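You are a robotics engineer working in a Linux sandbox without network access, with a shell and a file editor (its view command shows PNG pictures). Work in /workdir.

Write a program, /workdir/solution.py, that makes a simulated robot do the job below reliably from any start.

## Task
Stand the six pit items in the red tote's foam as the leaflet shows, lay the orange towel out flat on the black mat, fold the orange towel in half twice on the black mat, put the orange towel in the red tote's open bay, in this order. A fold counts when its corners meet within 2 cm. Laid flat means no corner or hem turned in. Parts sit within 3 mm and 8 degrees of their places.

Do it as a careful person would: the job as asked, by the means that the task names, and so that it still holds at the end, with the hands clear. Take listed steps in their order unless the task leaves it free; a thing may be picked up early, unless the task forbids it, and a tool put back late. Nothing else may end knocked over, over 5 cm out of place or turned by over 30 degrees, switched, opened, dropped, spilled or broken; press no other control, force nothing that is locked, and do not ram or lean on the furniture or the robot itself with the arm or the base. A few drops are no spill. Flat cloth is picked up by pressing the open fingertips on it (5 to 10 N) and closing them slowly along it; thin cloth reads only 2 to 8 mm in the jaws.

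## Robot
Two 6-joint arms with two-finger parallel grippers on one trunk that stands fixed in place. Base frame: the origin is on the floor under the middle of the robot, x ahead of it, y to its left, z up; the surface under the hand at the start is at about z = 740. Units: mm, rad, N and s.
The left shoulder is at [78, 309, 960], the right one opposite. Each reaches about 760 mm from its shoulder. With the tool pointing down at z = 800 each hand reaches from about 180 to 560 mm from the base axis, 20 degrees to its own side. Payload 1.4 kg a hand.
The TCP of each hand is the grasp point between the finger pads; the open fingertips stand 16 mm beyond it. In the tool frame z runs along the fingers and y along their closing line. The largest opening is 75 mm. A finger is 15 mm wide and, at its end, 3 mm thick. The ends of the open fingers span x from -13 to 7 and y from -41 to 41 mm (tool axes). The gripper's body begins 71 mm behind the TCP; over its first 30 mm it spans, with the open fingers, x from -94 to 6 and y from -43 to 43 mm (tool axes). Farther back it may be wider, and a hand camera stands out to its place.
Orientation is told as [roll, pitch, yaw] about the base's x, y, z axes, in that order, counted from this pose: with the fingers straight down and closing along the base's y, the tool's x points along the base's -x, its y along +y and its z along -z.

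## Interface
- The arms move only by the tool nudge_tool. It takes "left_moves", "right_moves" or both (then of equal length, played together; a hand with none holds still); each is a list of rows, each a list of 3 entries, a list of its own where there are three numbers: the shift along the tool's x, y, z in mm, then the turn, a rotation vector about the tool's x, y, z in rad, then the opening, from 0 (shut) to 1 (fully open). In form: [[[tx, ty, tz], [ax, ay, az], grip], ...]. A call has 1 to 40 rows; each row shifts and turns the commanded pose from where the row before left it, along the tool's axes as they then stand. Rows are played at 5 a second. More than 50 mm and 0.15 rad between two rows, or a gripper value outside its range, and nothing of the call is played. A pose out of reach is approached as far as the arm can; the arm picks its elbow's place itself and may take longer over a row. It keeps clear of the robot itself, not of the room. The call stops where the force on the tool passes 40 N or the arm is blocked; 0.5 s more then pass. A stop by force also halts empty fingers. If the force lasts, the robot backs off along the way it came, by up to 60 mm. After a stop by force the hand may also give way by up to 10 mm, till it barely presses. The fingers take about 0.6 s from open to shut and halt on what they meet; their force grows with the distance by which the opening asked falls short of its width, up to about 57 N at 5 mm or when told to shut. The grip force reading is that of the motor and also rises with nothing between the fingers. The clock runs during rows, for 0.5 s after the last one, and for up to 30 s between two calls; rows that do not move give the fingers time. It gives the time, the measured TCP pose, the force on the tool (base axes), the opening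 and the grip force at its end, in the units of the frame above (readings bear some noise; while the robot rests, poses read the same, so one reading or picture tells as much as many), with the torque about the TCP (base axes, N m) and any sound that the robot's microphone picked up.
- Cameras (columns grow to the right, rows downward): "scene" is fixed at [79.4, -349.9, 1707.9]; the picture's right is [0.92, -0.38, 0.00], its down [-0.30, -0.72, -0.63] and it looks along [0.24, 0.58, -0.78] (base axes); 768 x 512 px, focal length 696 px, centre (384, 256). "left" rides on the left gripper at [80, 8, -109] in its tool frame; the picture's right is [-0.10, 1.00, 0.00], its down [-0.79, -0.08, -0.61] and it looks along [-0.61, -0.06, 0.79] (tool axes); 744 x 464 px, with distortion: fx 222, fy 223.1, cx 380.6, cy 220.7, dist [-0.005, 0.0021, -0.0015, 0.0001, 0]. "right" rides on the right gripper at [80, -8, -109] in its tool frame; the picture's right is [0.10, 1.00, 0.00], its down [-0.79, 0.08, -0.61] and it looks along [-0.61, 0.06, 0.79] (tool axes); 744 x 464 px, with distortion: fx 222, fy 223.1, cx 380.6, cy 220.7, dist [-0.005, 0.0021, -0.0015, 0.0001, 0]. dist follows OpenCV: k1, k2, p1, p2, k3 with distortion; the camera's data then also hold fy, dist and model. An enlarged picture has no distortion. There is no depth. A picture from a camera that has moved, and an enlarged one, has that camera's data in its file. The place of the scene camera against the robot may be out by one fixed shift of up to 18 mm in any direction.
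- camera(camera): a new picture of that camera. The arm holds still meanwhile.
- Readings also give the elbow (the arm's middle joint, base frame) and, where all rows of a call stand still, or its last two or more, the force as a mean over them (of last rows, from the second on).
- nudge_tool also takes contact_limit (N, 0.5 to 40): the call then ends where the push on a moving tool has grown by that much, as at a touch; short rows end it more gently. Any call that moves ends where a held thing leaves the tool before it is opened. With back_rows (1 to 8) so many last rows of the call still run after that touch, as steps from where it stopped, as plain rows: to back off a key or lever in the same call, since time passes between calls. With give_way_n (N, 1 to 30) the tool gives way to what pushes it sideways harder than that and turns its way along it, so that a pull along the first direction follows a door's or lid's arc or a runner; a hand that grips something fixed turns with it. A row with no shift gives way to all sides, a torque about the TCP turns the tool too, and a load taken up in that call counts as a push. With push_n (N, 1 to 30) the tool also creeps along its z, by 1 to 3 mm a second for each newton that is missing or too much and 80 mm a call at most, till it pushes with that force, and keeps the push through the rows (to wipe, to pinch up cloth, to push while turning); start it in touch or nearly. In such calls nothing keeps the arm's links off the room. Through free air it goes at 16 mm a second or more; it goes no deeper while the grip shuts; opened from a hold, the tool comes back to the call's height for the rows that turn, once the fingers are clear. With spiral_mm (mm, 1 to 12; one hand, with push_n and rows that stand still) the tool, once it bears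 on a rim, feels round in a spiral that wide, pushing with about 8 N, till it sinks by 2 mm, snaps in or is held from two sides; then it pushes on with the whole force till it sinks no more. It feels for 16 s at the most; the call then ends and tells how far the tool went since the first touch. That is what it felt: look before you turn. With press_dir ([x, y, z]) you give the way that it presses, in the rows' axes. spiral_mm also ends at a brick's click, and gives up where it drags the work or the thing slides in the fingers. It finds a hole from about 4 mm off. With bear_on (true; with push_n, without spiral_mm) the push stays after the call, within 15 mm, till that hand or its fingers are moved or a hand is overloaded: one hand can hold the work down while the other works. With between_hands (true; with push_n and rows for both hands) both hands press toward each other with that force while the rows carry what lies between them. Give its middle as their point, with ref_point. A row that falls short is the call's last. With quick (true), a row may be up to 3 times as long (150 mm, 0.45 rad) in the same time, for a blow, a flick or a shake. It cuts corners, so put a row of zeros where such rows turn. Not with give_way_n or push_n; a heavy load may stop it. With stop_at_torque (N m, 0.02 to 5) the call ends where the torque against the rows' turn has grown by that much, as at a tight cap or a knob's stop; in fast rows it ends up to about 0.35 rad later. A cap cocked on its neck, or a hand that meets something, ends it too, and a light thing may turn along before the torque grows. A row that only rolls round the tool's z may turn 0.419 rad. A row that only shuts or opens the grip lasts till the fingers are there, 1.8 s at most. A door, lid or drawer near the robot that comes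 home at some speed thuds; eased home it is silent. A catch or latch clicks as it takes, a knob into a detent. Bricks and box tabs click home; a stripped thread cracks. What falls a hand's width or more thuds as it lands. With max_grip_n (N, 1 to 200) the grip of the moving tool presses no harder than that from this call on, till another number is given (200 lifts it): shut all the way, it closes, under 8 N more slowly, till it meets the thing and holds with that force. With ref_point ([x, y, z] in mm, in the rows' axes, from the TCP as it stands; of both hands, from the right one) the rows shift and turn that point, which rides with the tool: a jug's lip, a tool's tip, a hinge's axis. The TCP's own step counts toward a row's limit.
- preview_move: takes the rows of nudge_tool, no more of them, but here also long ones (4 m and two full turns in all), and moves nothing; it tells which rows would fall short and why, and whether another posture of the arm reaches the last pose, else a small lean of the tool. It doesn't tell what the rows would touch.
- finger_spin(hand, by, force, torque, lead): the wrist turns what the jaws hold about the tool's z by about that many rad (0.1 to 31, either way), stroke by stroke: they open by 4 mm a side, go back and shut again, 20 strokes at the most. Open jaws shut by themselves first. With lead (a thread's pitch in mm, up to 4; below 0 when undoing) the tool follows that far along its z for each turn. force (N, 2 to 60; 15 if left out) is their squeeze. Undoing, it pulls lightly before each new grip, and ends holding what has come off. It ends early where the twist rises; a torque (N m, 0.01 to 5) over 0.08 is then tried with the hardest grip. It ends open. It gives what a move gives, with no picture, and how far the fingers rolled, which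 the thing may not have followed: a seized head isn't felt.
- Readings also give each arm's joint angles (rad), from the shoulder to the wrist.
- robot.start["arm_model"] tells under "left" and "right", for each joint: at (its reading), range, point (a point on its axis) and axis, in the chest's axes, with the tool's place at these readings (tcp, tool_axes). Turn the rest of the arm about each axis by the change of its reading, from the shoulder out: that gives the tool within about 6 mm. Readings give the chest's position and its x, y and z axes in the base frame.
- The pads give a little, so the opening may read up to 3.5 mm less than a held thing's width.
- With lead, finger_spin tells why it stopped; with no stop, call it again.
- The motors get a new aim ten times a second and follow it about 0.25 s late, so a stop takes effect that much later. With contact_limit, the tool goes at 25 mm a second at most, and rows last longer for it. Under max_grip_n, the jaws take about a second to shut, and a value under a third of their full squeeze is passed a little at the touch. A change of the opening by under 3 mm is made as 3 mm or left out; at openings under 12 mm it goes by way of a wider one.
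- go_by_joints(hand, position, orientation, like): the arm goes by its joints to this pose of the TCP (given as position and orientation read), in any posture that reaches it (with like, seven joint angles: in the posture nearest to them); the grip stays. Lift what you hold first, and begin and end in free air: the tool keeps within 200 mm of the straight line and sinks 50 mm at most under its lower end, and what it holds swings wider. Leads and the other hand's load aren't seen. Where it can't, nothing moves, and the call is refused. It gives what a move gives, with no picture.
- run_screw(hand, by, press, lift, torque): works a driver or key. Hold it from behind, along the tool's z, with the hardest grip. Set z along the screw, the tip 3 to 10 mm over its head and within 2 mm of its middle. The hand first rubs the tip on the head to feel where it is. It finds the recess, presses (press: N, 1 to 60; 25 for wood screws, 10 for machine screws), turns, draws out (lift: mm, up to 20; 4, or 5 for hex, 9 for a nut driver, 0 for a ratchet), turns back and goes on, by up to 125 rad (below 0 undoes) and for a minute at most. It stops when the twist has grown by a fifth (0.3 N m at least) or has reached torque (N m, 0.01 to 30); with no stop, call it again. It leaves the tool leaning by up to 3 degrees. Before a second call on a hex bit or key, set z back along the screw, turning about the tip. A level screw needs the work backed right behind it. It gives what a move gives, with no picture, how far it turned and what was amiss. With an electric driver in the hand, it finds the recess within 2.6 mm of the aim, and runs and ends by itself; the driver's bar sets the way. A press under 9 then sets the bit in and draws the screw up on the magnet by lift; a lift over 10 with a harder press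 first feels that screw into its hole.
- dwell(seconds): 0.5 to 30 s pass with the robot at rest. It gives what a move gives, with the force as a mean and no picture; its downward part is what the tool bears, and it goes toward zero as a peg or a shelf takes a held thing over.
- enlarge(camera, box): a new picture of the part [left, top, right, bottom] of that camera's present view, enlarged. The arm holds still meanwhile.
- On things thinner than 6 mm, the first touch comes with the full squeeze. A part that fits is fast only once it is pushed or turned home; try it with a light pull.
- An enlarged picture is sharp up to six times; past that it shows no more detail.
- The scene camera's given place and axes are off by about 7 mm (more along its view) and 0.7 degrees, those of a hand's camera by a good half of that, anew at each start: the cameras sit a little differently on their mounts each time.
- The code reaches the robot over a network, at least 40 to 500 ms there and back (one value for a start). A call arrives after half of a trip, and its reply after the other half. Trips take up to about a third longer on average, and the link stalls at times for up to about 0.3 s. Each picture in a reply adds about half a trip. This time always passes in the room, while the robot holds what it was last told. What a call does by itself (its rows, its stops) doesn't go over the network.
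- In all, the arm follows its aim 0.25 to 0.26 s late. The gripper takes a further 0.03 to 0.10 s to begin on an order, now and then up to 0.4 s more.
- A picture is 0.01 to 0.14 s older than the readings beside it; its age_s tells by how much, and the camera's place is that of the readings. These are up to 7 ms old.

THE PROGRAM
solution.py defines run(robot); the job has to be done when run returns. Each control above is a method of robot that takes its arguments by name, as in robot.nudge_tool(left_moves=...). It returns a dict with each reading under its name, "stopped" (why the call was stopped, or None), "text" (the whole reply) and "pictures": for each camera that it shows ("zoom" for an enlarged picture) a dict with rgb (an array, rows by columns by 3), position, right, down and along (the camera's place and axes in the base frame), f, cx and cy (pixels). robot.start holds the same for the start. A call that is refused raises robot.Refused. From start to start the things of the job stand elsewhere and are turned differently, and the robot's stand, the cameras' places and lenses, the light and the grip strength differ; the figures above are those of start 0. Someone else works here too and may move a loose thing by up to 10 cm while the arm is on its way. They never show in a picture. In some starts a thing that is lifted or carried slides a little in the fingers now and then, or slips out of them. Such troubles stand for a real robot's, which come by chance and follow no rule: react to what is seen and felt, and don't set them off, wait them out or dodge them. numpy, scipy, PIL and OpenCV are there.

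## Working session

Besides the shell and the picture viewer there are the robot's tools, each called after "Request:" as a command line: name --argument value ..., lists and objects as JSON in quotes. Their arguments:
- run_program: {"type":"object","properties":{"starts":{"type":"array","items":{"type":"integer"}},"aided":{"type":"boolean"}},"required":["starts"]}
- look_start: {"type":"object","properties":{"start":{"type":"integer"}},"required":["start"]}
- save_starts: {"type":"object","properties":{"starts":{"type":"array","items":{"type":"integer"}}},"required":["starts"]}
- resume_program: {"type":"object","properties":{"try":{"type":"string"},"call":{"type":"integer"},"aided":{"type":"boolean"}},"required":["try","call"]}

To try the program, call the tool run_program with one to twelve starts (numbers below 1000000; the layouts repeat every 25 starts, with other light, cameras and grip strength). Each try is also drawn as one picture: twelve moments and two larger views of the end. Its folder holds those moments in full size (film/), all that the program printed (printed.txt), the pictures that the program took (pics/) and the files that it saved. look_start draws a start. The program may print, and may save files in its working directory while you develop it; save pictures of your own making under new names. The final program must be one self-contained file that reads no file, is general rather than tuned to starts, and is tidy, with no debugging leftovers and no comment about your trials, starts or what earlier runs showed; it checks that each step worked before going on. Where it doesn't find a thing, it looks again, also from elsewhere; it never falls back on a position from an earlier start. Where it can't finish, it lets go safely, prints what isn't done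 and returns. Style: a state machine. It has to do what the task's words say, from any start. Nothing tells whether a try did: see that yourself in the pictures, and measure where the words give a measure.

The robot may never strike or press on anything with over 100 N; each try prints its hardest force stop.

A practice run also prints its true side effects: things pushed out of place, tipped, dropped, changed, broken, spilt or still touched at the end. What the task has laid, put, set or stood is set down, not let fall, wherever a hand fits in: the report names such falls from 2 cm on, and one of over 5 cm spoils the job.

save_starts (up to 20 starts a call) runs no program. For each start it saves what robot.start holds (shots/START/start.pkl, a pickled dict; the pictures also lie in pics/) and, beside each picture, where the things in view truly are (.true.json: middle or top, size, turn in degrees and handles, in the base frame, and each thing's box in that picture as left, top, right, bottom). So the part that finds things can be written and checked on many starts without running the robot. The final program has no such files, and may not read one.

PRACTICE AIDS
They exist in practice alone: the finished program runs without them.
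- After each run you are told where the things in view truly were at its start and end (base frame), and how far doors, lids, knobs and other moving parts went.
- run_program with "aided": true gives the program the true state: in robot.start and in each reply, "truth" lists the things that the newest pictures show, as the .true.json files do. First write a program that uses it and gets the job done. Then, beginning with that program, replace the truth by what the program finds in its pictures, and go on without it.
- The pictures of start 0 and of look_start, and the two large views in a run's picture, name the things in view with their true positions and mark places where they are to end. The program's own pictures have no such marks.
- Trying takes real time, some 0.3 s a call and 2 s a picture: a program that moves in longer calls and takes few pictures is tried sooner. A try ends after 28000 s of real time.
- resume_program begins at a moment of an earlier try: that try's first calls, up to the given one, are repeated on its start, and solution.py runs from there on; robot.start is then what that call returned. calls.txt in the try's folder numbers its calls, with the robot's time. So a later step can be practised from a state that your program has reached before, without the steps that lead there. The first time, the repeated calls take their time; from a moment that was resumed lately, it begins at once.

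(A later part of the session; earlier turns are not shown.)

```bash
cd /workdir; cat src/45_cloth.py
```

```text
# ---------------------------------------------------------------- seeing and handling cloth

LONG_SIDE, SHORT_SIDE, LAYER = 400.0, 280.0, 6.0
NEAT_SIDES = (((272, 392), (296, 416)), ((132, 390), (152, 415)), ((122, 180), (155, 208)))
NEAT_CUT, NEAT_SHARE = (17, 32, 32), (0.945, 0.4, 0.18)
DIAGONAL = np.hypot(LONG_SIDE, SHORT_SIDE)
TABLE_GRID = np.stack(np.meshgrid(np.arange(-194.0, 240), np.arange(-560.0, 330)), -1)
PINCH_OPENING, PINCH_PRESS_N = 52.0, 9.0
CAREFUL, BRISK = 12, 110      # speeds, in mm a row
TWO_LAYERS = 5.6      # the least opening that a pinch of them reads
PLEAT = 11.0      # how much cloth a pinch at the hem draws in from the inner side
CUBE = np.array(list(itertools.product((0, -1, 1), repeat=3)))
WEDGE = np.array([place for place in itertools.product(np.arange(3, 25, 1.5), repeat=2) if length(place) < 25])
SMOOTH_OUT = ((0, 0, 8), (0, 0, 14), (4, 0, 22), (10, 0, 30), (17, 0, 39), (24, 1, 48), (27, 12, 48), (27, 30, 48))
FROM_TIPS = pose([0, 0, -FINGERTIP])
NO_POINTS = np.zeros((0, 3))


def bearing(angle):
    return np.stack([np.cos(angle), np.sin(angle)], -1)


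def axes(toward):
    """The level directions along a heading and to the left of it."""
    return bearing(toward + np.array([0, np.pi / 2]))


def tilted(places, toward, tilt):
    """Frames whose x runs toward a heading, tilted so that a tool that hangs in them points that way."""
    return pose(places, turn_about(2, toward) @ turn_about(1, -np.asarray(tilt)))


def choices(*values):
    return [grid.ravel() for grid in np.meshgrid(*values)]


def off_mat(places):
    return length(np.maximum(abs(places[..., :2]) - MAT_HALF, 0))


@dataclass(eq=False)
class Corner:
    """A corner of the towel's outline. Blunt is how far the cloth stays short of where its sides would meet; the doubt
    is 0 for one of the towel's own corners that lies flat, and 1 or more for the end of a fold."""
    place: np.ndarray
    inward: float
    angle: float = np.pi / 2
    blunt: float = 0.0
    doubt: float = 1.0

    def pinch_middles(self, closings):
        """For each closing direction, a place where one fingertip is well on the cloth and the other on its hem."""
        normals = bearing(self.inward + (np.pi - self.angle) / 2 * np.array([1, -1]))
        deeper = bearing(closings) @ normals.T
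        deeper *= np.where(deeper.sum(-1, keepdims=True) < 0, -1, 1)
        depths = 11 + np.maximum(11 * deeper, -PINCH_OPENING / 2 * deeper)
        return self.place + depths @ np.linalg.inv(normals).T + max(self.blunt - 4, 0) * bearing(self.inward)


def carve(pictures, points):
    """Which points are orange in all the pictures that show them, and how many pictures show each."""
    orange, views = np.ones(points.shape[:-1], bool), np.zeros(points.shape[:-1], int)
    for picture in pictures:
        pixels = picture.project(points)
        is_orange = picture.sample(picture.orange, pixels) > 0.5
        shown = picture.within(pixels) & (is_orange | (picture.sample(picture.covered, pixels) == 0))
        orange &= is_orange | ~shown
        views += shown
    return orange & (views > 0), views


class Spread:
    """What the towel covers of the table, if it is so many layers thick."""

    def __init__(self, pictures, layers=1, least_area=2000):
        self.pictures, self.layers = pictures, layers
        orange, views = carve(pictures, at_height(TABLE_GRID, np.array([1, LAYER * layers - 1])[:, None, None]))
        orange, views = orange.all(0), views.min(0)
        cloth = cv2.morphologyEx(np.uint8(orange), cv2.MORPH_CLOSE, np.ones((5, 5)))
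        contours = cv2.findContours(cloth, cv2.RETR_EXTERNAL, cv2.CHAIN_APPROX_NONE)[0]
        contour = max(contours, key=cv2.contourArea, default=np.zeros((1, 1, 2), np.int32))
        self.area = cv2.contourArea(contour)
        self.share = self.area / (LONG_SIDE * SHORT_SIDE)
        if self.area < least_area:
            raise StepFailed("the towel is not in sight")
        cells = gaussian_filter1d(np.float64(contour[:, 0]), 1.5, axis=0, mode="wrap")
        way = np.cumsum(length(cells - np.roll(cells, 1, 0)))
        cells = np.column_stack([np.interp(np.arange(way[0], way[-1]), way, axis) for axis in cells.T])
        unseen = np.pad(np.uint8(views == 0)[1:-1, 1:-1], 1, constant_values=1)
        self.open_ended = cv2.dilate(unseen, np.ones((7, 7)))[tuple(np.int32(cells.round()).T[::-1])] > 0
        self.rim = cells + TABLE_GRID[0, 0]
        self.corners = self.find_corners()

    def shows(self, place):
        return carve(self.pictures, at_height(place + 10 * ring(8), 0.0))[1].all()

    def find_corners(self):
        def along(mm):
            return np.roll(self.rim, -mm, 0)

        sides = np.stack([heading(along(26) - along(8)), heading(along(-26) - along(-8))], 1)
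        angles = (sides[:, 0] - sides[:, 1]) % (2 * np.pi)
        sharpness = -((heading(along(16) - self.rim) - heading(along(-16) - self.rim)) % (2 * np.pi))
        unsure = maximum_filter1d(np.uint8(self.open_ended), 41, mode="wrap")
        peaks = (sharpness == maximum_filter1d(sharpness, 33, mode="wrap")) & (angles < 2.3) & (unsure == 0)
        corners = []
        for i in np.nonzero(peaks)[0]:
            angle, inward = max(angles[i], 0.8), sides[i, 1] + angles[i] / 2
            normals = bearing(inward + (np.pi - angle) / 2 * np.array([-1, 1]))
            place = np.linalg.solve(normals, np.sum(normals * [along(10)[i], along(-10)[i]], 1))
            doubt = self.crookedness(i) / 0.6 + self.shading(place + WEDGE @ axes(inward - np.pi / 4)) / 0.02 - 1.5
            corners.append(Corner(place, inward, angle, length(self.rim - place).min(), max(doubt, 0)))
        return corners

    def crookedness(self, index):
        """How far the outline round one of its points strays from a right angle."""
        before, after = (np.take(self.rim, index + way * np.arange(25), 0, mode="wrap") for way in (-1, 1))
        both = np.vstack([before - before.mean(0), (after - after.mean(0)) @ axes(np.pi / 2)])
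        return np.linalg.svd(both)[1][1] / np.sqrt(len(both))

    def best_view(self, points):
        return max(self.pictures, key=lambda picture: picture.shows(picture.project(points)).mean())

    def shading(self, places):
        """How uneven the cloth's colour is at these places, beyond a steady slope of the light."""
        picture = self.best_view(at_height(places, 5.0))
        shades = np.log(np.mean([picture.sample(picture.rgb, picture.project(at_height(places + 1.5 * step[:2], 5.0)))
                                 for step in CUBE[::3]], 0) + 8)
        plane = at_height(places, 1.0)
        return np.std(shades - plane @ np.linalg.lstsq(plane, shades, rcond=None)[0])

    def hem_share(self, a, b):
        """For how much of the way between two corners one edge of the cloth runs along uncovered."""
        aside = np.arange(-28, 29)[:, None] * axes(heading(b.place - a.place))[1]
        strip = at_height(np.linspace(a.place, b.place, 100)[8:-8, None] + aside, 9.0)
        picture = self.best_view(strip)
        pixels = picture.project(strip)
        slopes = length(gaussian_filter1d(np.log(picture.sample(picture.rgb, pixels) + 8), 0.9, axis=1, order=1))
        edges = np.where(picture.within(pixels) & (picture.sample(picture.covered, pixels) == 0),
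                         np.interp(slopes / (np.median(slopes) + 1e-6), (2, 5), (0, 1)), 0.9)
        merit = off_corner = -NEVER * (length(aside) > 14)
        for row in edges:
            merit = maximum_filter1d(merit, 3) + row
        return (merit + off_corner).max() / len(edges)

    def box(self, toward):
        """Middle, heading and sides of the tightest rectangle, told along the side that is nearest to a heading."""
        middle, sides, angle = cv2.minAreaRect(np.float32(self.rim))
        quarters = round((toward - np.radians(angle)) / (np.pi / 2))
        return np.array(middle), np.radians(angle) + quarters * np.pi / 2, np.roll(sides, quarters)

    def box_corners(self, toward):
        """The corners of that rectangle: near right, near left, far right, far left."""
        middle, toward, sides = self.box(toward)
        ends = np.array(list(itertools.product((-1, 1), repeat=2)))
        return [Corner(place, toward + heading(-end), blunt=length(self.rim - place).min())
                for end, place in zip(ends, middle + sides / 2 * ends @ axes(toward))]

    def is_neat(self, folds, slack=0):
        """Whether this is the full rectangle of a towel that is flat, or truly folded so many times."""
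        sides = np.sort(self.box(0.0)[2])
        least, most = NEAT_SIDES[folds]
        return ((least <= sides + slack).all() and (sides <= most).all() and self.share > NEAT_SHARE[folds] - slack / 300
                and max(corner.blunt for corner in self.box_corners(0.0)) < NEAT_CUT[folds] + slack)

    def handles(self):
        """The corners to choose from. An outline that nearly fills its rectangle has one at each corner of that."""
        framed = [self.corner_like(corner, 25) for corner in self.box_corners(0.0)]
        if self.is_neat(0, slack=8):
            return [replace(corner, doubt=min(corner.doubt, 0.5)) for corner in framed]
        full = self.area > 0.88 * self.box(0.0)[2].prod()
        return self.corners + [corner for corner in framed if full and corner.blunt < 30 and corner not in self.corners]

    def confirmed_by(self, picture):
        """The outline as one more picture trims it, if that shows the towel still in its place."""
        trimmed = Spread(self.pictures + [picture], self.layers)
        if np.sum(length(self.rim[:, None] - trimmed.rim[::5]).min(1) > 8 + 4 * self.layers) > 80:
            raise StepFailed("the towel has been moved")
        return trimmed

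    def corner_like(self, corner, within):
        """This outline's corner that best answers to an expected one; that one itself if none is made out."""
        near = [each for each in self.corners
                if length(each.place - corner.place) < within and np.cos(each.inward - corner.inward) > 0.7]
        return min(near, key=lambda each: length(each.place - corner.place) + within / 3 * min(each.doubt, 1), default=corner)


class ClothHands:
    """The rig's hands at work on the towel. Poses are those of the fingertips. A hand that holds cloth is kept
    turned as it took hold, but for a bend that reach and room ask for."""

    def __init__(self, rig):
        self.rig = rig
        self.wanted, self.bend, self.planned = {}, {}, {}
        self.flaps = dict.fromkeys(HANDS, np.zeros(3))

    def tips(self, hand):
        return (self.rig.tool(hand) @ inverse(FROM_TIPS))[:3, 3]

    def span(self):
        return length(self.tips("left") - self.tips("right"))

    def flap(self, hand):
        """Where the held corner comes to lie, from the fingertips."""
        return self.wanted[hand][:2, :3] @ self.flaps[hand]

    def leftward(self):
        return unit(self.rig.root("left") - self.rig.root("right"))

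    def over_tote(self, corner):
        return replace(self.rig.obstacles()["rim"], hollow=False).across(at_height(corner.place, 0.0)) < 5

    def strain(self, hand, points):
        """How near these places of the fingertips are to the end of the arm's reach, or to a shoulder."""
        distance, other = (length((points - self.rig.root(each))[..., :2]) for each in (hand, OTHER[hand]))
        beyond = np.maximum(distance - np.interp(points[..., 2], (0, 25, 100, 300, 500), (580, 655, 700, 730, 690)), 0)
        return np.minimum((beyond / 30) ** 3, beyond / 7) + (np.maximum(235 - np.minimum(distance, other), 0) / 30) ** 2

    def posture(self, hand, points):
        """Rough joint angles for these places of the fingertips, with the hand leaning out as far as it has to."""
        way = points - self.rig.root(hand)
        tool, arm = WRIST_LINK + WRIST_TO_TCP[2] + FINGERTIP, UPPER_ARM + FOREARM[2]
        play = np.arccos(np.clip((length(way) ** 2 + tool ** 2 - arm ** 2) / (2 * tool * length(way)), -1, 1))
        lean = np.maximum(np.arccos(-unit(way)[..., 2]) - play, 0.3)
        return self.rig.solve(hand, pose(points, tool_turn(heading(way), lean)) @ FROM_TIPS)[0]

    def jostle(self, places):
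        """How much the arms are in each other's way with the fingertips at these places; one without a place rests."""
        rig = self.rig
        left, right = (self.posture(hand, places[hand]) if hand in places else rig.solve(hand, rig.rest_pose(hand))[0]
                       for hand in HANDS)
        return (np.maximum(50 - rig.arms_apart("left", left, right), 0) / 25) ** 2

    def awkwardness(self, hand, poses, opening):
        """How near poses bring the arm to the ends of its joints, to obstacles and to the other arm."""
        rig = self.rig
        q, margin = rig.solve(hand, poses @ FROM_TIPS)
        points, radii = rig.body(hand, q, opening + 5)
        room = np.minimum(rig.distance(points, ("towel", "table")) - 6, points[..., 2] + 100 * (radii < 1) - 4)
        crowding = rig.crowding(hand, q) if opening else 0.12 * np.maximum(38 - rig.arms_apart(hand, q, self.planned[OTHER[hand]]), 0)
        return (60 * np.maximum(0.08 - margin, 0) + 3 * np.maximum(0.25 - margin, 0)
                + 0.3 * np.maximum(radii - room, 0).max(-1) + crowding)

    def ease(self, hand, poses, bends=np.zeros(3), steps=(0.48, 0.32, 0.16, 0.08), opening=0):
        """Bends poses as little as reach and room ask; tells them, their bends and their costs."""
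        for step in steps:
            trials = bends[..., None, :] + step * CUBE + np.zeros((len(poses), 1, 1))
            turns = from_rotvec(trials.reshape(-1, 3)).reshape(len(poses), -1, 3, 3)
            bent = pose(poses[:, None, :3, 3], turns @ poses[:, None, :3, :3])
            costs = 1.5 * length(trials) ** 2 + self.awkwardness(hand, bent, opening)
            best = np.arange(len(poses)), costs.argmin(1)
            bends = trials[best]
        return bent[best], bends, costs[best]

    def view(self, place, distance):
        """An enlarged picture of the towel, from the free hand that is best placed to look at this place."""
        rig = self.rig
        hand = min(HANDS, key=lambda hand: abs(np.log(length(rig.root(hand)[:2] - place) / 400)) + NEVER * rig.holds(hand))
        if not rig.holds(OTHER[hand]):
            rig.rest(OTHER[hand])
        rig.go(hand, rig.viewpoint(hand, at_height(place, 0.0), distance, gaze=0.2), opening=0)
        if rig.width(hand) > 2 * NO_LAYER:
            rig.load[hand] = NO_POINTS
            raise StepFailed("the towel clings to the fingers")
        return rig.look(hand, at_height(Spread([rig.look(hand)]).rim, 0.0))

    def survey(self, place, layers=1):
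        """The whole outline of the towel; looks again where a part of it is hidden."""
        pictures = []
        for distance in (440, 360, 300):
            pictures.append(self.view(place, distance / layers ** 0.35))
            spread = Spread(pictures, layers)
            unknown = spread.open_ended
            for hand in filter(self.rig.holds, HANDS):
                unknown = unknown & (length(spread.rim - self.tips(hand)[:2]) > 110)
            if unknown.sum() < 12:
                break
            place = spread.rim[gaussian_filter1d(np.float32(unknown), 25, mode="wrap").argmax()]
        self.rig.blocks["towel"] = Heap(cv2.convexHull(np.float32(spread.rim))[:, 0], 40.0)
        return spread

    def pinch_pose(self, hand, corner, closing=None):
        """The best pose for pinching a corner, closing along the given heading if it can, and its cost. Fingers that
        point toward the towel's body have to turn less against the cloth when they reach out with it."""
        rig = self.rig
        azimuth, lean = choices(np.radians(np.arange(0, 360, 10)) + (closing or 0), np.radians(np.arange(-18, 50, 6)))
        poses = pose(at_height(corner.pinch_middles(azimuth + np.pi / 2), 0.0), tool_turn(azimuth, lean))
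        costs = rig.pose_costs(hand, shifted(poses @ FROM_TIPS, 8 * UP), PINCH_OPENING, spare=("towel",))
        if closing is not None:
            costs += 2 * abs(np.cos(azimuth - closing)) + 1.2 * (1 - (lean + 0.15) * np.cos(azimuth - corner.inward))
        costs += rig.crowding(hand, rig.solve(hand, shifted(poses @ FROM_TIPS, 60 * UP))[0])
        return poses[costs.argmin()], costs.min()

    def choose_grip(self, hand, frames, opening):
        """The pose within these frames, closing along their x, that is the easiest to take in the first of them
        and to keep in the others; and its cost."""
        side, lean, yaw = map(np.radians, choices([-90, 90], np.arange(-72, 73, 6), [-24, -12, 0, 12, 24]))
        poses = pose(frames[0, :3, 3], turn_about(2, yaw) @ frames[0, :3, :3] @ tool_turn(side, lean))
        costs = self.awkwardness(hand, poses, opening) + 8 * yaw ** 2 + 0.4 * lean ** 2
        few = costs.argsort()[:20]
        grips = inverse(frames[0]) @ poses[few]
        costs = costs[few] + sum(self.ease(hand, frame @ grips)[2] for frame in frames[1:])
        return grips[costs.argmin()], costs.min()

    def hover(self, hand, goal, opening=PINCH_OPENING):
        """Goes above a pose, more upright and nodding, so that the camera sees the mat past the fingers; but no
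        farther than lets it see that place past the shoulder plate."""
        nods = turn_about(0, 0.65 * goal[2, 1]) @ turn_about(1, np.arange(0, 0.7, 0.1) - max(0.35 + np.arcsin(goal[2, 0]), 0))
        above = shifted(goal, at_height(-70 * abs(goal[2, 1]) * goal[:2, 2], 95.0)) @ pose(np.zeros(3), nods)
        tools = self.ease(hand, above, opening=opening)[0] @ FROM_TIPS
        sights, plate = np.linspace((tools @ camera_mount(hand))[:, :3, 3], goal[:3, 3], 40), self.rig.obstacles()["trunk"]
        room = corner_distance(plate.across(sights), sights[..., 2] - plate.top).min(0)
        self.rig.go(hand, tools[np.minimum(room, 5).argmax()], opening=opening)

    def pinch(self, hand, corner, closing=None):
        """Looks closely at a corner and pinches it; follows it if it has moved, and tries again if it escapes."""
        for _ in range(4):
            goal, cost = self.pinch_pose(hand, corner, closing)
            if cost >= NEVER:
                break
            self.hover(hand, goal)
            spread = Spread([self.rig.look(hand)], least_area=200)
            if spread.shows(corner.place) and length(spread.rim - corner.place).min() > corner.blunt + 10:
                corner, last = spread.corner_like(corner, 120), corner
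                if corner is last:
                    break
                continue
            corner = spread.corner_like(corner, 20)
            goal[:2, 3] = corner.pinch_middles(heading(goal[:3, 1]))
            if self.pinch_at(hand, goal):
                flap = (corner.place - goal[:2, 3]) @ goal[:2, :3]
                self.flaps[hand] = flap + [0, np.copysign(PLEAT, flap[1]), 0]
                if self.over_tote(corner):
                    self.sweep({hand: [at_height(goal[:2, 3], 90.0)]}, CAREFUL)
                return
        raise StepFailed(f"the {hand} hand does not get the towel's corner")

    def pinch_edge(self, corners):
        """Gets a corner into each hand, the farther one first; that hand makes room for the other."""
        rig, along = self.rig, heading(corners["left"].place - corners["right"].place)
        second, first = sorted(HANDS, key=lambda hand: length(corners[hand].place - rig.root(hand)[:2]) + NEVER * rig.holds(hand))
        if not rig.holds(first):
            self.pinch(first, corners[first], along)
        apart = self.tips(first)[:2] - corners[second].place
        if length(apart) < 170:
            aside = unit(unit(apart) + 0.5 * SIDE[first] * self.leftward()[:2])
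            self.sweep({first: [at_height(np.clip(corners[second].place + 190 * aside, -MAT_HALF, MAT_HALF), 70.0)]})
        self.pinch(second, corners[second], along)

    def poise(self, hand, goal, opening):
        """Brings the open fingers exactly over a pose."""
        self.rig.move(hand, shifted(goal @ FROM_TIPS, 40 * UP), opening=opening)
        self.rig.look(hand)
        self.rig.settle(hand, shifted(goal @ FROM_TIPS, 22 * UP), within=1.5, tries=3)

    def pinch_at(self, hand, goal):
        """Presses the open fingertips on the cloth, closes them and lifts a little; tells whether they hold a pleat.
        Cloth that slides under a fingertip may end the call as a thing that has left the tool; then it goes on."""
        rig = self.rig
        self.poise(hand, goal, PINCH_OPENING)
        touching = shifted(rig.aim[hand], (LAYER / 2 - self.tips(hand)[2]) * UP)
        forces = PINCH_PRESS_N * np.interp(np.arange(21), (-1, 3, 16, 20), (0, 1, 1.15, 0))
        way = [touching, *pressing_aims(hand, touching, forces), *between(touching, shifted(touching, 35 * UP), 12)]
        openings, row = np.interp(np.arange(len(way)), (5, 16), (PINCH_OPENING, 0)), 0
        for _ in range(3):
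            lead = between(rig.aim[hand], way[row], 7)[:-1]
            stopped = rig.play({hand: lead + way[row:]}, {hand: np.pad(openings[row:], (len(lead), 0), "edge")}, max_grip_n=200)
            if not stopped or "left the tool" not in stopped:
                break
            row = np.argmax(openings <= max(rig.width(hand), 0))
        if stopped or rig.width(hand) < NO_LAYER:
            rig.grip(hand, PINCH_OPENING)
            rig.let_go(hand)
            return False
        self.take_hold(hand, goal)
        return True

    def take_hold(self, hand, goal):
        """Notes that the hand has shut on the towel at a pose, and checks it."""
        self.rig.load[hand] = NO_POINTS
        self.rig.hang_free(hand)
        self.wanted[hand] = shifted(goal, self.tips(hand)[2] * UP - goal[2, 3] * UP)
        self.bend[hand], self.flaps[hand] = np.zeros((2, 3))
        self.check_holds()

    def check_holds(self):
        for hand in HANDS:
            if self.rig.load[hand] is not None and not self.rig.holds(hand):
                raise StepFailed(f"the {hand} hand does not hold the towel")

    def steer(self, ways, speed=15):
        """Takes the holding fingertips through equally many poses for each hand; tells their last poses. Careful moves
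        make up for the sag that the arms have at their start."""
        rig, aims, last = self.rig, {hand: [] for hand in ways}, {}
        sags = {hand: np.clip((rig.aim[hand] - rig.read(hand))[2, 3], -20, 30) * (speed <= CAREFUL) * UP for hand in ways}
        self.planned = {hand: rig.joints(hand) for hand in HANDS}
        for goals in zip(*ways.values()):
            count = max(len(between(self.wanted[hand], goal, 45, 0.25)) for hand, goal in zip(ways, goals))
            for hand, goal in zip(ways, goals):
                for share in np.arange(1, count + 1) / count:
                    wanted = twisted(self.wanted[hand], share * twist_between(self.wanted[hand], goal))
                    (last[hand],), self.bend[hand], _ = self.ease(hand, wanted[None], self.bend[hand], (0.2, 0.08, 0.04))
                    q = solve_joints(hand, rig.calibration.reading_for(hand, shifted(last[hand], sags[hand]) @ FROM_TIPS))[0]
                    self.planned[hand] = np.clip(q, JOINT_LOW + 0.02, JOINT_HIGH - 0.02)
                    aims[hand].append(link_frames(hand, self.planned[hand])[6])
                self.wanted[hand] = goal
        rig.pass_through(aims, speed, slack=80 if speed < 30 else NEVER)
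        self.check_holds()
        return last

    def sweep(self, ways, speed=35):
        """Takes the holding fingertips through places. Two hands turn with the line between them, one with its arm."""
        places = {hand: np.vstack([self.wanted[hand][:3, 3], way]) for hand, way in ways.items()}
        yaws = {hand: heading(way - places.get(OTHER[hand], self.rig.root(hand))) for hand, way in places.items()}
        return self.steer({hand: pose(way, turn_about(2, yaws[hand][1:] - yaws[hand][0]) @ self.wanted[hand][:3, :3])
                           for hand, way in ways.items()}, speed)

    def stretch(self):
        """Holds the towel up between both hands and draws it taut; tells the fingertips' distance."""
        wanted = self.span() - 70
        while wanted < DIAGONAL and self.span() > wanted - 28:
            wanted += 40 if self.span() > wanted - 18 else 22
            self.sweep({hand: [[-40, 0, 410] + SIDE[hand] * wanted / 2 * self.leftward()] for hand in HANDS})
        return self.span()

    def lay(self, ways, speed=48):
        """Lets the towel hang still at the first places. Its lowest part lands briskly, or it would roll under."""
        self.sweep({hand: [at_height((self.tips(hand) + way[0]) / 2, 0.9 * max(self.tips(hand)[2], way[0, 2])), way[0]]
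                    for hand, way in ways.items()})
        self.rig.call("dwell", seconds=1.0)
        self.sweep({hand: way[1:2] for hand, way in ways.items()}, speed)
        self.sweep({hand: way[2:] for hand, way in ways.items()}, speed=22)

    def slip_off(self, towards, steps):
        """Lets go in steps, each a distance toward the hand's heading, a rise and an opening; then rises clear."""
        rig = self.rig
        ahead, rise, openings = np.transpose(steps)
        shifts = {hand: at_height(ahead[:, None] * bearing(toward), rise) for hand, toward in towards.items()}
        rig.play({hand: shifted(rig.aim[hand], shifts[hand] @ rig.calibration.base[:3, :3]) for hand in towards},
                 dict.fromkeys(towards, openings))
        for hand in towards:
            rig.load[hand], self.wanted[hand] = None, shifted(self.wanted[hand], shifts[hand][-1])
        self.sweep({hand: [self.wanted[hand][:3, 3] + (100 - rise[-1]) * UP] for hand in towards})

    def release(self, *hands):
        """Opens the fingers slowly, so that the inner one stays and the outer one strokes the corner out."""
        self.slip_off({hand: heading(self.wanted[hand][:3, 1] * self.flaps[hand][1]) for hand in hands}, SMOOTH_OUT)
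```

```bash
cd /workdir; cat src/50_towel.py
```

```text
# ---------------------------------------------------------------- laying the towel flat

HEM = 30.0
DEPTHS = {SHORT_SIDE: LONG_SIDE, LONG_SIDE: SHORT_SIDE, DIAGONAL: 270.0}      # how far the towel extends from such a line
TRAIL = ((-60, 470), (220, 200), (370, 25))      # steps along a line on the table, and their heights
SEARCH_PLACES = ((0, 0), (0, -300), (0, 220), (-150, 0))
FOR_PINCHING = np.array([(-155, -230), (165, 260)])      # lower and upper bounds of a part of the table
FOR_CLOTH = np.array([(-220, -250), (210, 300)])
FOR_BULK = np.array([(-45, -120), (90, 160)])


def astray(places, bounds):
    return (length(places[..., :2] - np.clip(places[..., :2], *bounds)) / 12) ** 2


@dataclass
class Edge:
    """A line on the table, or many: its middle, and the heading across it that leads away from the robot."""
    middle: np.ndarray
    away: float

    @classmethod
    def grid(cls, xs, ys, degrees):
        x, y, away = choices(xs, ys, np.radians(degrees))
        return cls(np.column_stack([x, y]), away)

    def __getitem__(self, index):
        return Edge(self.middle[index], self.away[index])

    @property
    def along(self):
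        """Heading from the right hand's end to the left one's."""
        return self.away + np.pi / 2

    def mark(self, hand, span, ahead=0.0, z=0.0):
        beside = SIDE[hand] * span / 2 * bearing(self.along)
        return at_height(self.middle + beside + np.asarray(ahead)[..., None] * bearing(self.away), z)

    def marks(self, span, *steps):
        """Each hand's marks for steps given as distance beyond the line, and height."""
        return {hand: np.array([self.mark(hand, span, *step) for step in steps]) for hand in HANDS}


class Spreader:
    """States that lay the towel flat. However it is held, a corner hangs lowest, and that lies free once the towel is
    drawn over the mat. So round by round the hands get from the heap to one corner, to two, and to those of an edge.
    Taken by the free corners of an edge, the towel is laid out toward the robot."""

    def __init__(self, rig, cloth, then):
        self.rig, self.cloth, self.then = rig, cloth, then
        self.edge = self.width = self.spread = self.corners = self.held = None
        self.kept, self.let_go = {}, []
        self.rounds = self.repeats = self.misses = 0
        self.chance = np.random.default_rng(0)
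        self.turned_back = self.done = False

    def burden(self, ways):
        """How hard it is for the hands to go these ways, and how near the hem hangs to other things at their start."""
        ends = [way[0] for way in ways.values()]
        room = self.rig.distance(at_height(np.linspace(ends[0], ends[-1], 9), 45.0), ("table", "towel", "rim", "foam")).min(0)
        return sum(self.cloth.strain(hand, way).max(0) for hand, way in ways.items()) + (np.maximum(28 - room, 0) / 15) ** 2

    def begin(self):
        """Chooses which edge of the flat towel faces the robot, and where."""
        plans = []
        for away, width, depth in ((0, LONG_SIDE, SHORT_SIDE), (90, SHORT_SIDE, LONG_SIDE)):
            lines = Edge.grid(np.arange(-40.0, 11, 5), np.arange(-40.0, 41, 5), [away])
            edges = Edge(lines.middle - (depth / 2 + 15) * bearing(lines.away), lines.away)
            costs = (self.burden(edges.marks(width - 2 * HEM, (depth + 35, depth), (HEM, 15))) + depth / 200
                     + sum((off_mat(ends).max(0) / 8) ** 2 for ends in edges.marks(width, (0, 0), (depth, 0)).values())
                     + length(lines.middle) / 30)
            for hand in HANDS:
                fold_pinch = lines.middle + [-125, 170 * SIDE[hand]]
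                costs += np.maximum(length(fold_pinch - self.rig.root(hand)[:2]) - 545, 0) / 15
            plans.append((costs.min(), edges[costs.argmin()], width))
        _, self.edge, self.width = min(plans, key=lambda plan: plan[0])
        return self.inspect

    def inspect(self):
        self.misses += 1
        self.spread = self.cloth.survey(np.array(SEARCH_PLACES[(self.misses - 1) % len(SEARCH_PLACES)]))
        self.misses = 0
        slack = min(2 * self.repeats, 6)
        self.done = not self.kept and self.spread.is_neat(0, slack) and off_mat(self.spread.rim).max() < 15 + slack
        if self.done or self.rounds >= 100:
            return self.then if self.done else None
        self.rounds += 1
        return self.choose

    def choose(self):
        """Two corners if they are worth it, or else one to hang the towel from."""
        rig, spread = self.rig, self.spread
        grasps = self.grasps([self.recognised(corner) for corner in spread.handles()
                              if all(length(corner.place - kept.place) > 70 for kept in self.kept.values())])
        grasps += [(0.0, hand, corner, rig.joints(hand)) for hand, corner in self.kept.items()]
        grasps = grasps or self.grasps([Corner(place, heading(spread.rim.mean(0) - place), 2.3, 15.0, 9.0)
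                                        for place in spread.rim[::60]])
        if not grasps:
            raise StepFailed("no hand reaches the towel")
        _, hand, corner, _ = min(grasps, key=lambda grasp: grasp[0] + self.trail_strain(grasp[1]) + self.risk(grasp[2])
                                 + 2 * self.was_held(grasp[2]))
        progress = 5 * spread.share - 2.5 * self.repeats * (spread.share < 0.9)
        plans = [(3 + progress + self.risk(corner), self.trail, {hand: corner})]
        for (cost, hand, left, q), (more, other, right, other_q) in itertools.product(grasps, repeat=2):
            line = left.place - right.place
            if (hand, other) == HANDS and length(line) > 70 and unit(line) @ self.cloth.leftward()[:2] > -0.35:
                plans.append((cost + more + self.pair_cost(left, right) + 0.03 * max(50 - rig.arms_apart(hand, q, other_q), 0),
                              self.take_pair, {hand: left, other: right}))
        _, state, self.corners = min(plans, key=lambda plan: plan[0])
        return state

    def grasps(self, corners):
        """The cost, hand, corner and posture of each pinch that can be made."""
        pinches = [(*self.cloth.pinch_pose(hand, corner), hand, corner) for hand in HANDS for corner in corners]
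        return [(cost / 2 + 8 * self.cloth.over_tote(corner), hand, corner, self.rig.solve(hand, goal @ FROM_TIPS)[0])
                for goal, cost, hand, corner in pinches if cost < NEVER]

    def risk(self, corner):
        return 3 * min(corner.doubt, 1) + 0.1 * corner.doubt + self.chance.uniform(0, 0.3 + self.rounds / 20)

    def was_held(self, corner):
        return any(length(corner.place - each.place) < 45 for each in self.let_go)

    def recognised(self, corner):
        """A corner that has just been let go is hardly more in doubt than when it was taken."""
        doubts = [each.doubt for each in self.let_go if length(corner.place - each.place) < 35]
        return replace(corner, doubt=min([corner.doubt, *doubts]))

    def extents(self, left, right):
        """How far the towel lies beyond the line through two corners, and how far on the robot's side of it."""
        beyond = (self.spread.rim - left.place) @ axes(heading(right.place - left.place))[1]
        return beyond.max(), -beyond.min()

    def pair_cost(self, left, right):
        """How unlike the wanted edge two corners are. It is a free hem, and shares one corner with any other line."""
        beyond, before = self.extents(left, right)
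        again = self.was_held(left) + self.was_held(right)
        misfit = abs(length(left.place - right.place) - self.width + 15)
        if self.held == self.width:
            history = (0, 1.5, 1.5 * self.turned_back + 0.7 * self.repeats)[again] + 2 * (before > beyond)
        else:
            history = (3 * (bool(self.held) and misfit > 40), 0, 4)[again]
        covered = np.interp(self.spread.hem_share(left, right), (0.77, 0.97), (2.8, 0))
        return self.risk(left) + self.risk(right) + history + max(covered, min(misfit / 60, 2)) + misfit / 600

    def free_hands(self):
        """Lets go of a kept corner that is not among the chosen ones."""
        for hand, corner in self.kept.items():
            if self.corners.get(hand) is not corner:
                self.cloth.release(hand)
        self.kept = {}

    def sure_hands(self):
        """The hands that have one of the towel's own corners, and only one layer of it."""
        for hand, corner in self.corners.items():
            self.corners[hand] = replace(corner, doubt=max(corner.doubt, (self.rig.width(hand) - TWO_LAYERS) / 1.5))
        return [hand for hand, corner in self.corners.items() if corner.doubt < 1]

    def trail_strain(self, hand):
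        return self.cloth.strain(hand, np.array([0, 60, TRAIL[0][1]]))

    def trail(self):
        """Hangs the towel from a corner and draws it out to its length, with an end in the reach of each hand."""
        (hand, corner), = self.corners.items()
        self.held, self.repeats = None, 0
        self.free_hands()
        self.rig.rest(OTHER[hand])
        if not self.rig.holds(hand):
            self.cloth.pinch(hand, corner)
        lines = Edge.grid(np.arange(-100.0, 121, 20), np.arange(-180.0, 201, 20), np.arange(0, 360, 12))
        way = lines.marks(0, *TRAIL)[hand]
        tail, bulk, head = lines.marks(0, (-10, 0), (150, 0), (390, 0))[hand]
        sequels = [(3.0, (), {each: tail, OTHER[each]: head}) for each in HANDS]
        sequels += [(0.0, (hand,), {hand: way[-1], OTHER[hand]: tail}) for hand in self.sure_hands()]
        costs = astray(bulk, FOR_BULK) + astray(1.2 * tail, FOR_PINCHING) + astray(1.1 * head, FOR_PINCHING)
        return self.lay_best({hand: way}, costs, sequels)

    def take_pair(self):
        """Pinched cloth stays face up, so the held hem lands flat only with the towel on the side where it lay."""
        left, right = self.corners.values()
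        self.free_hands()
        self.cloth.pinch_edge(self.corners)
        span = self.cloth.stretch()
        held = min(DEPTHS, key=lambda line: abs(line - 2.5 * HEM - span))
        self.held, self.repeats = held, (self.repeats + 1) * (held == self.held)
        beyond, before = self.extents(left, right)
        free = before < 35 or before < beyond and self.spread.hem_share(left, right) > 0.9
        clean = (held == self.width and free and max(left.doubt, right.doubt) < 1.5
                 and min(length(left.place - right.place), span + HEM) > self.width - 70)
        self.turned_back = not clean and beyond > before
        return self.lay_out if clean else self.draw_out

    def draw_out(self):
        """Lays the towel down away from the robot, so that the corners that hang lowest come to lie in reach. An edge
        of which a corner is to be kept goes toward the robot instead, if that keeps it from being turned back."""
        span, wanted = self.cloth.span() - 10, self.held == self.width
        sure = self.sure_hands()
        onward = -1 if self.turned_back and sure and self.held not in (self.width, DIAGONAL) else 1
        drawn = DEPTHS[self.held] - 25 - 45 * (self.turned_back or not wanted) + 25 * (len(sure) < 2)
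        cut = max(drawn - 255, 0) * (onward < 0)
        steps = np.array([(-60, drawn + 65), (0.4 * drawn, 0.55 * drawn), (drawn - cut, 25 + 0.6 * cut)]) * [onward, 1]
        lines = Edge.grid(onward * np.arange(-180.0, 61, 15), onward * np.arange(-225.0, 151, 15), np.arange(-45, 121, 15))
        ways, diagonal = lines.marks(span, *steps), self.held == DIAGONAL
        hem = {hand: lines.mark(hand, 170 if diagonal else span + 70) for hand in HANDS}
        turn = wrap(lines.along - heading(self.cloth.leftward()))
        costs = length(lines.mark("left", 0, drawn / 2 * onward)) / 200 + (turn / 1.2) ** 4
        costs += sum(astray(ways[hand][-1], FOR_PINCHING) + astray(lines.mark(hand, 330 if diagonal else span + 70), FOR_CLOTH)
                     for hand in HANDS)
        sequels = [(4 * self.corners[hand].doubt, (hand,), {hand: ways[hand][-1], OTHER[hand]: hem[hand]})
                   for hand in sure if not wanted]
        return self.lay_best(ways, costs, sequels or [(0.0, (), hem)])

    def lay_best(self, ways, costs, sequels):
        """Lays the towel along the best of many ways. Each sequel has a cost, the hands that keep hold, and where
        both hands will have their next corners."""
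        cloth, costs, plans = self.cloth, costs + self.burden(ways), []
        for cost, keepers, places in sequels:
            crossed = np.maximum(-0.1 - unit(places["left"] - places["right"]) @ cloth.leftward(), 0)
            totals = costs + cost + 12 * crossed + sum(cloth.strain(hand, place) + astray(place, FOR_PINCHING)
                                                       for hand, place in places.items())
            for line in totals.argsort()[:60]:
                chosen = {hand: way[:, line] for hand, way in ways.items()}
                jostle = cloth.jostle(chosen).max() + cloth.jostle({hand: place[line] for hand, place in places.items()})
                plans.append((totals[line] + jostle, chosen, keepers))
        return self.lay_down(*min(plans, key=lambda plan: plan[0])[1:])

    def lay_out(self):
        """The far hem has to land beyond its place: cloth that is pushed rolls under."""
        depth = DEPTHS[self.width]
        steps = (depth + 35, depth - 15), (depth - 100, depth - 145), (HEM - 10, 22)
        return self.lay_down(self.edge.marks(self.cloth.span() - 8, *steps))

    def lay_down(self, ways, keepers=()):
        """Lays the towel along the ways and lets go, but for a corner that is needed again."""
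        cloth = self.cloth
        cloth.lay(ways, BRISK)
        laid = {hand: replace(corner, place=cloth.tips(hand)[:2] + cloth.flap(hand), doubt=corner.doubt + 0.25)
                for hand, corner in self.corners.items()}
        self.let_go, self.kept = list(laid.values()), {hand: laid[hand] for hand in keepers}
        cloth.release(*set(ways) - set(keepers))
        return self.inspect

    def recover(self):
        """Goes on with a corner that is still held up; else lowers what the hands hold onto the middle of the mat."""
        rig, cloth = self.rig, self.cloth
        had_pair, self.held, self.kept, self.let_go = self.held, None, {}, []
        rig.blocks.pop("towel", None)
        holders = [hand for hand in HANDS if rig.holds(hand)]
        with suppress(StepFailed):
            for hand in set(HANDS) - set(holders):
                rig.let_go(hand)
                rig.rest(hand)
        with suppress(StepFailed):
            for hand in holders:
                cloth.take_hold(hand, rig.tool(hand) @ inverse(FROM_TIPS))
            top = max((cloth.tips(hand)[2] for hand in holders), default=0)
            if top > 70 and had_pair and len(holders) == 1 and self.trail_strain(*holders) < 1:
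                self.corners = {hand: Corner(cloth.tips(hand)[:2], 0.0, doubt=0.25) for hand in holders}
                return self.trail
            if top > 70:
                beside = cloth.leftward() * min(cloth.span() / 2, 110)
                cloth.sweep({hand: at_height(SIDE[hand] * beside, np.array([top, 45])) for hand in holders})
        for hand in HANDS:
            rig.let_go(hand)
        return self.inspect
```

```bash
cd /workdir; cat src/55_folding.py; cat src/90_main.py
```

```text
# ---------------------------------------------------------------- folding the towel and stowing it

LAY_UNDER = ((-50, 280), (80, 135), (150, 80), (135, 90))
BRING_DOWN = ((13, 45), (3, 26))
PRE_SHEAR = 7.0      # the second fold pushes the upper layer out at the right end
FOLDED_HEM = 200.5      # from the second fold to the farthest corner, while the four corners meet
HEM_PINCH, HEM_LANDING = np.array([(19.0, -45.0), (-37.0, -47.0)])      # from a corner, along and across the towel
ARC = ((15, 50, 0), (60, 110, 0), (130, 145, -0.2), (200, 125, -0.4))
LAND = ((55, 70), (25, 48), (0, 35))
DRAGGED = 14.0      # how far the lower half follows the end that is lifted
PINCH_TILT, LANDING_TILT = 0.175, -0.44
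ROLL_OUT = ((1, 0, 12), (3, 0, 24), (6, 0, 36), (12, 0, 45), (22, 2, 45), (32, 10, 45), (35, 30, 45), (30, 65, 45))
BACK_OUT = ((3, 3, 18), (6, 6, 26), (9, 9, 34), (12, 12, 42), (0, 14, 42), (-12, 22, 42), (-20, 50, 42), (-20, 80, 42))
RIDGE_OPENING, RIDGE_TILT, SCOOP_TILT = 55.0, 0.78, 1.05


class Folder:
    """States that fold the flat towel twice and put it in the bay. For the first fold it is lifted by its near hem,
    the far hem is laid down under it, and the held corners are brought back onto that. For the second, one end is
    pinched against a finger that stands on the mat, and carried over."""

    def __init__(self, rig):
        self.rig, self.cloth = rig, ClothHands(rig)
        self.spreader = Spreader(rig, self.cloth, self.take_hem)
        self.begin = self.spreader.begin
        self.spread = self.place = self.toward = self.inset = self.hand = self.grip = self.mates = self.mate = None
        self.folds = 0
        self.done = False

    def undone(self):
        steps = ["lay the towel flat", "fold the towel", "fold the towel again", "put the towel in the bay"]
        return steps[self.spreader.done + self.folds + self.done:]

    @property
    def layers(self):
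        return 2 ** self.folds

    def take_hem(self):
        spread, self.folds = self.spreader.spread, 0
        right, left = (spread.corner_like(corner, 20) for corner in spread.box_corners(0.0)[:2])
        self.cloth.pinch_edge({"left": left, "right": right})
        return self.lay_under

    def lay_under(self):
        """Lays the lower half down away from the robot, as well in line with the bay as the hands reach."""
        span = LONG_SIDE - sum(abs(self.cloth.flap(hand)[1]) for hand in HANDS) - 4
        lines = Edge.grid(np.arange(-165.0, -34, 5), np.arange(-25.0, 26, 5), [0])
        ends = np.array([lines.mark(hand, LONG_SIDE + 20) for hand in HANDS])
        cramped = np.maximum(170 - self.rig.obstacles()["trunk"].across(ends).min(0), 0)
        costs = (self.spreader.burden(lines.marks(span, *LAY_UNDER, (0, 0))) + abs(lines.middle - [-80, 0]).sum(1) / 150
                 + np.sum((off_mat(ends) / 12) ** 2, 0) + (cramped / 50) ** 2)
        self.cloth.lay(lines[costs.argmin()].marks(span, *LAY_UNDER), BRISK)
        self.inset = (LONG_SIDE - 4 - self.cloth.span()) / 2
        return self.find_mates

    def over_mate(self, hand, mate, short, z):
        """Where the fingertips are when their corner is so far short of a lower one, with the hem just not taut."""
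        return at_height(mate.place + [short - self.cloth.flap(hand)[0], PRE_SHEAR - SIDE[hand] * self.inset], z)

    def find_mates(self):
        """Brings the held corners back step by step, till each hand's camera has had the lower corner in view."""
        rig, cloth = self.rig, self.cloth
        self.mates, ways = {}, {}
        for step in range(8):
            for hand in HANDS:
                place = cloth.wanted[hand][:2, 3] + [cloth.flap(hand)[0] - 75, SIDE[hand] * self.inset - PRE_SHEAR]
                place[0] = max([place[0]] + [mate.place[0] - 12 * step for mate in self.mates.values()])
                guess = self.mates.get(hand) or Corner(place, -SIDE[hand] * np.pi / 4)
                mate = Spread([rig.look(hand)]).corner_like(guess, 30 if hand in self.mates else 70)
                ways[hand] = [np.maximum(self.over_mate(hand, mate, 40, 62.0), [*FOR_PINCHING[0], 0])]
                if mate is not guess:
                    self.mates[hand] = mate
            cloth.sweep(ways, CAREFUL)
            if len(self.mates) == 2:
                return self.bring_down
        raise StepFailed("the lower corners are not in sight")

    def bring_down(self):
        """Brings the held corners down on the lower ones, which are looked at anew on the way."""
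        rig, cloth = self.rig, self.cloth
        for short, z in BRING_DOWN:
            self.mates = {hand: Spread([rig.look(hand)]).corner_like(mate, 30) for hand, mate in self.mates.items()}
            last = cloth.sweep({hand: [self.over_mate(hand, mate, short, z)] for hand, mate in self.mates.items()}, CAREFUL)
        for hand in HANDS:
            rig.settle(hand, last[hand] @ FROM_TIPS, within=3, tries=1)
        cloth.release(*HANDS)
        self.place, self.folds = sum(mate.place for mate in self.mates.values()) / 2 + [SHORT_SIDE / 4, 0], 1
        return self.check_folds

    def hem_corners(self):
        return [self.spread.corner_like(corner, 25) for corner in self.spread.box_corners(self.toward)[1::2]]

    def check_folds(self):
        """A fold whose corners do not meet has a larger outline than it should."""
        self.spread = self.cloth.survey(self.place, self.layers)
        self.place, self.toward, _ = self.spread.box(np.pi / 2)
        right, left = self.hem_corners()
        if not self.spread.is_neat(self.folds) or self.folds == 2 and length(left.place - right.place) > FOLDED_HEM:
            self.folds = 0
            raise StepFailed("the corners of the fold do not meet")
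        return self.take_ridge if self.folds == 2 else self.take_end

    def choose_hand(self, frames, opening):
        """Takes the hand for which the way through the frames is easier over the first, and looks at the towel again."""
        grips = {hand: self.cloth.choose_grip(hand, np.array(frames), opening) for hand in HANDS}
        self.hand = min(HANDS, key=lambda hand: grips[hand][1])
        self.grip = grips[self.hand][0]
        self.rig.rest(OTHER[self.hand])
        self.cloth.hover(self.hand, frames[0] @ self.grip, opening)
        self.spread = self.spread.confirmed_by(self.rig.look(self.hand))
        return self.hand

    def end_frame(self, through, ahead, z, tilt):
        """A frame by the towel's end that is nearer to the tote, on the line along the towel through a place."""
        along, beside = axes(self.toward) @ (self.spread.rim - through).T
        end = np.percentile(along[abs(beside) < 18], 15)
        return tilted(at_height(through + (end + ahead) * bearing(self.toward), z), self.toward, tilt)

    def take_end(self):
        cloth = self.cloth
        corner, mate = self.hem_corners()
        self.mate = replace(mate, place=mate.place - DRAGGED * bearing(self.toward))
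        through, landing = [corner.place, self.mate.place] + [HEM_PINCH, HEM_LANDING] @ axes(self.toward)
        hand = self.choose_hand([self.end_frame(through, HEM_PINCH[0], 0, PINCH_TILT),
                                 tilted(at_height(landing, 35), self.toward, LANDING_TILT)], PINCH_OPENING)
        if not cloth.pinch_at(hand, self.end_frame(through, HEM_PINCH[0], 0, PINCH_TILT) @ self.grip):
            raise StepFailed("the fingers did not get the towel's end")
        if self.rig.width(hand) < TWO_LAYERS:
            cloth.sweep({hand: [at_height(cloth.wanted[hand][:2, 3], 18)]}, CAREFUL)
            cloth.slip_off({hand: self.toward + np.pi}, SMOOTH_OUT)
            raise StepFailed("the fingers got only the upper layer")
        return self.carry_over

    def carry_over(self):
        """Brings the held end down on the other one, which is looked at anew on the way, and lets it roll out."""
        rig, cloth, hand = self.rig, self.cloth, self.hand
        ahead, z, tilt = np.transpose(ARC)
        places = at_height(cloth.tips(hand)[:2] + ahead[:, None] * bearing(self.toward), z)
        cloth.steer({hand: tilted(places, self.toward, tilt) @ self.grip})
        for short, z in LAND:
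            self.mate = Spread([rig.look(hand)], self.layers).corner_like(self.mate, 25)
            place = at_height(self.mate.place + (HEM_LANDING - [short, 0]) @ axes(self.toward), z)
            last = cloth.steer({hand: [tilted(place, self.toward, LANDING_TILT) @ self.grip]}, CAREFUL)
        rig.settle(hand, last[hand] @ FROM_TIPS, within=2, tries=2)
        cloth.slip_off({hand: self.toward}, ROLL_OUT)
        self.place, self.folds = self.mate.place - [95, 65] @ axes(self.toward), 2
        return self.check_folds

    def way_to_bay(self):
        """Frames that draw the package by its ridge over the rim and to the far end of the bay."""
        bay = self.rig.calibration.tote @ flat_pose(*BAY_MIDDLE, np.pi / 2)
        return bay @ tilted([(240, 0, 40), (180, 0, 62), (60, 0, 62), (-30, 0, 50), (-80, 0, 30), (-80, 0, 16)], 0.0, RIDGE_TILT)

    def ridge_frame(self):
        """Where the open fingertips are when the lower one lies under the bulge of the second fold."""
        return self.end_frame(self.place, *RIDGE_OPENING / 2 * bearing(SCOOP_TILT), SCOOP_TILT)

    def take_ridge(self):
        """Slides one finger along the mat up to the ridge and closes the other down on it."""
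        rig, cloth = self.rig, self.cloth
        hand = self.choose_hand([self.ridge_frame(), *self.way_to_bay()[1::2]], RIDGE_OPENING)
        goal, back = self.ridge_frame() @ self.grip, at_height(-22 * bearing(self.toward), 0.0)
        cloth.poise(hand, shifted(goal, back), RIDGE_OPENING)
        rig.lower(hand, shifted(goal @ FROM_TIPS, back - 3 * UP))
        rig.shift(hand, -1.5 * back - 10 * UP, speed=5, contact_limit=20)
        openings = np.linspace(RIDGE_OPENING, 0, 10)[[*range(1, 10), -1, -1]]
        to_lower_finger = -np.sign(goal[2, 1]) * goal[:3, 1] @ rig.calibration.base[:3, :3]
        rig.play({hand: shifted(rig.aim[hand], (RIDGE_OPENING - openings)[:, None] / 2 * to_lower_finger)}, {hand: openings})
        rig.shift(hand, back + 48 * UP, speed=12)
        cloth.take_hold(hand, goal)
        return self.draw_into_bay

    def draw_into_bay(self):
        self.cloth.steer({self.hand: self.way_to_bay()[:2] @ self.grip})
        self.rig.look(self.hand)
        frames = self.way_to_bay()
        self.cloth.steer({self.hand: frames[2:] @ self.grip})
        toward = heading(frames[-1, :3, 0])
        self.cloth.slip_off({self.hand: toward}, BACK_OUT)
        self.place = frames[-1, :2, 3] + 75 * bearing(toward)
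        return self.check_bay

    def check_bay(self):
        rig = self.rig
        rig.blocks.pop("towel", None)
        self.spread = self.cloth.survey(self.place, self.layers)
        rim = carry(inverse(rig.calibration.tote), at_height(self.spread.rim, 0.0))[:, :2]
        if (abs(rim - BAY_MIDDLE) > BAY_HALF + 5).any():
            raise StepFailed("the towel is not all in the bay")
        self.done = True
        return None

    def recover(self):
        state = self.spreader.recover()
        return self.check_folds if self.folds else state
# ---------------------------------------------------------------- the state machine

class Settler:
    """States that find the mat and the tote and calibrate the hands' cameras."""

    def __init__(self, rig):
        self.rig = rig
        self.done = False

    def undone(self):
        return [] if self.done else ["find the mat and the tote"]

    def begin(self):
        rig = self.rig
        if not rig.calibrate([rig.snapshot(camera) for camera in ("scene",) + HANDS]):
            raise StepFailed("no picture shows the mat and the tote")
        return self.look_at_fingers

    def look_at_fingers(self):
        rig = self.rig
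        for hand in HANDS:
            tips = np.vstack([finger_points(rig.width(hand), side)[:24] for side in (1, -1)])
            rig.calibration.see_fingers(rig.look(hand, carry(rig.tool(hand), tips)), rig.width(hand))
        self.done = True
        return None

    def recover(self):
        """Raises the hands a little, for another view."""
        rig = self.rig
        rig.play({hand: between(rig.aim[hand], shifted(rig.aim[hand], 40 * UP), 20) for hand in HANDS})
        return self.begin


def run_states(machine, patience):
    """Steps through a machine's states; after a failed step it goes on with the machine's recovery."""
    state = machine.begin
    while state is not None and patience > 0:
        try:
            state = state()
        except StepFailed as failure:
            print(f"Setback: {failure}.")
            state, patience = machine.recover, patience - 1


def free_hands(rig):
    for hand in HANDS if rig.calibration is not None else ():
        try:
            rig.let_go(hand)
        except StepFailed as failure:
            print(f"Setback: {failure}.")


def run(robot):
    rig = Rig(robot)
    machines = [(Settler(rig), 4), (Packer(rig), 30), (Folder(rig), 20)]
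    for machine, patience in machines:
        run_states(machine, patience)
        if machine.undone():
            free_hands(rig)
            break
    undone = [step for machine, _ in machines for step in machine.undone()]
    print("Not done: " + "; ".join(undone) + "." if undone else "The pit kit is packed.")
```

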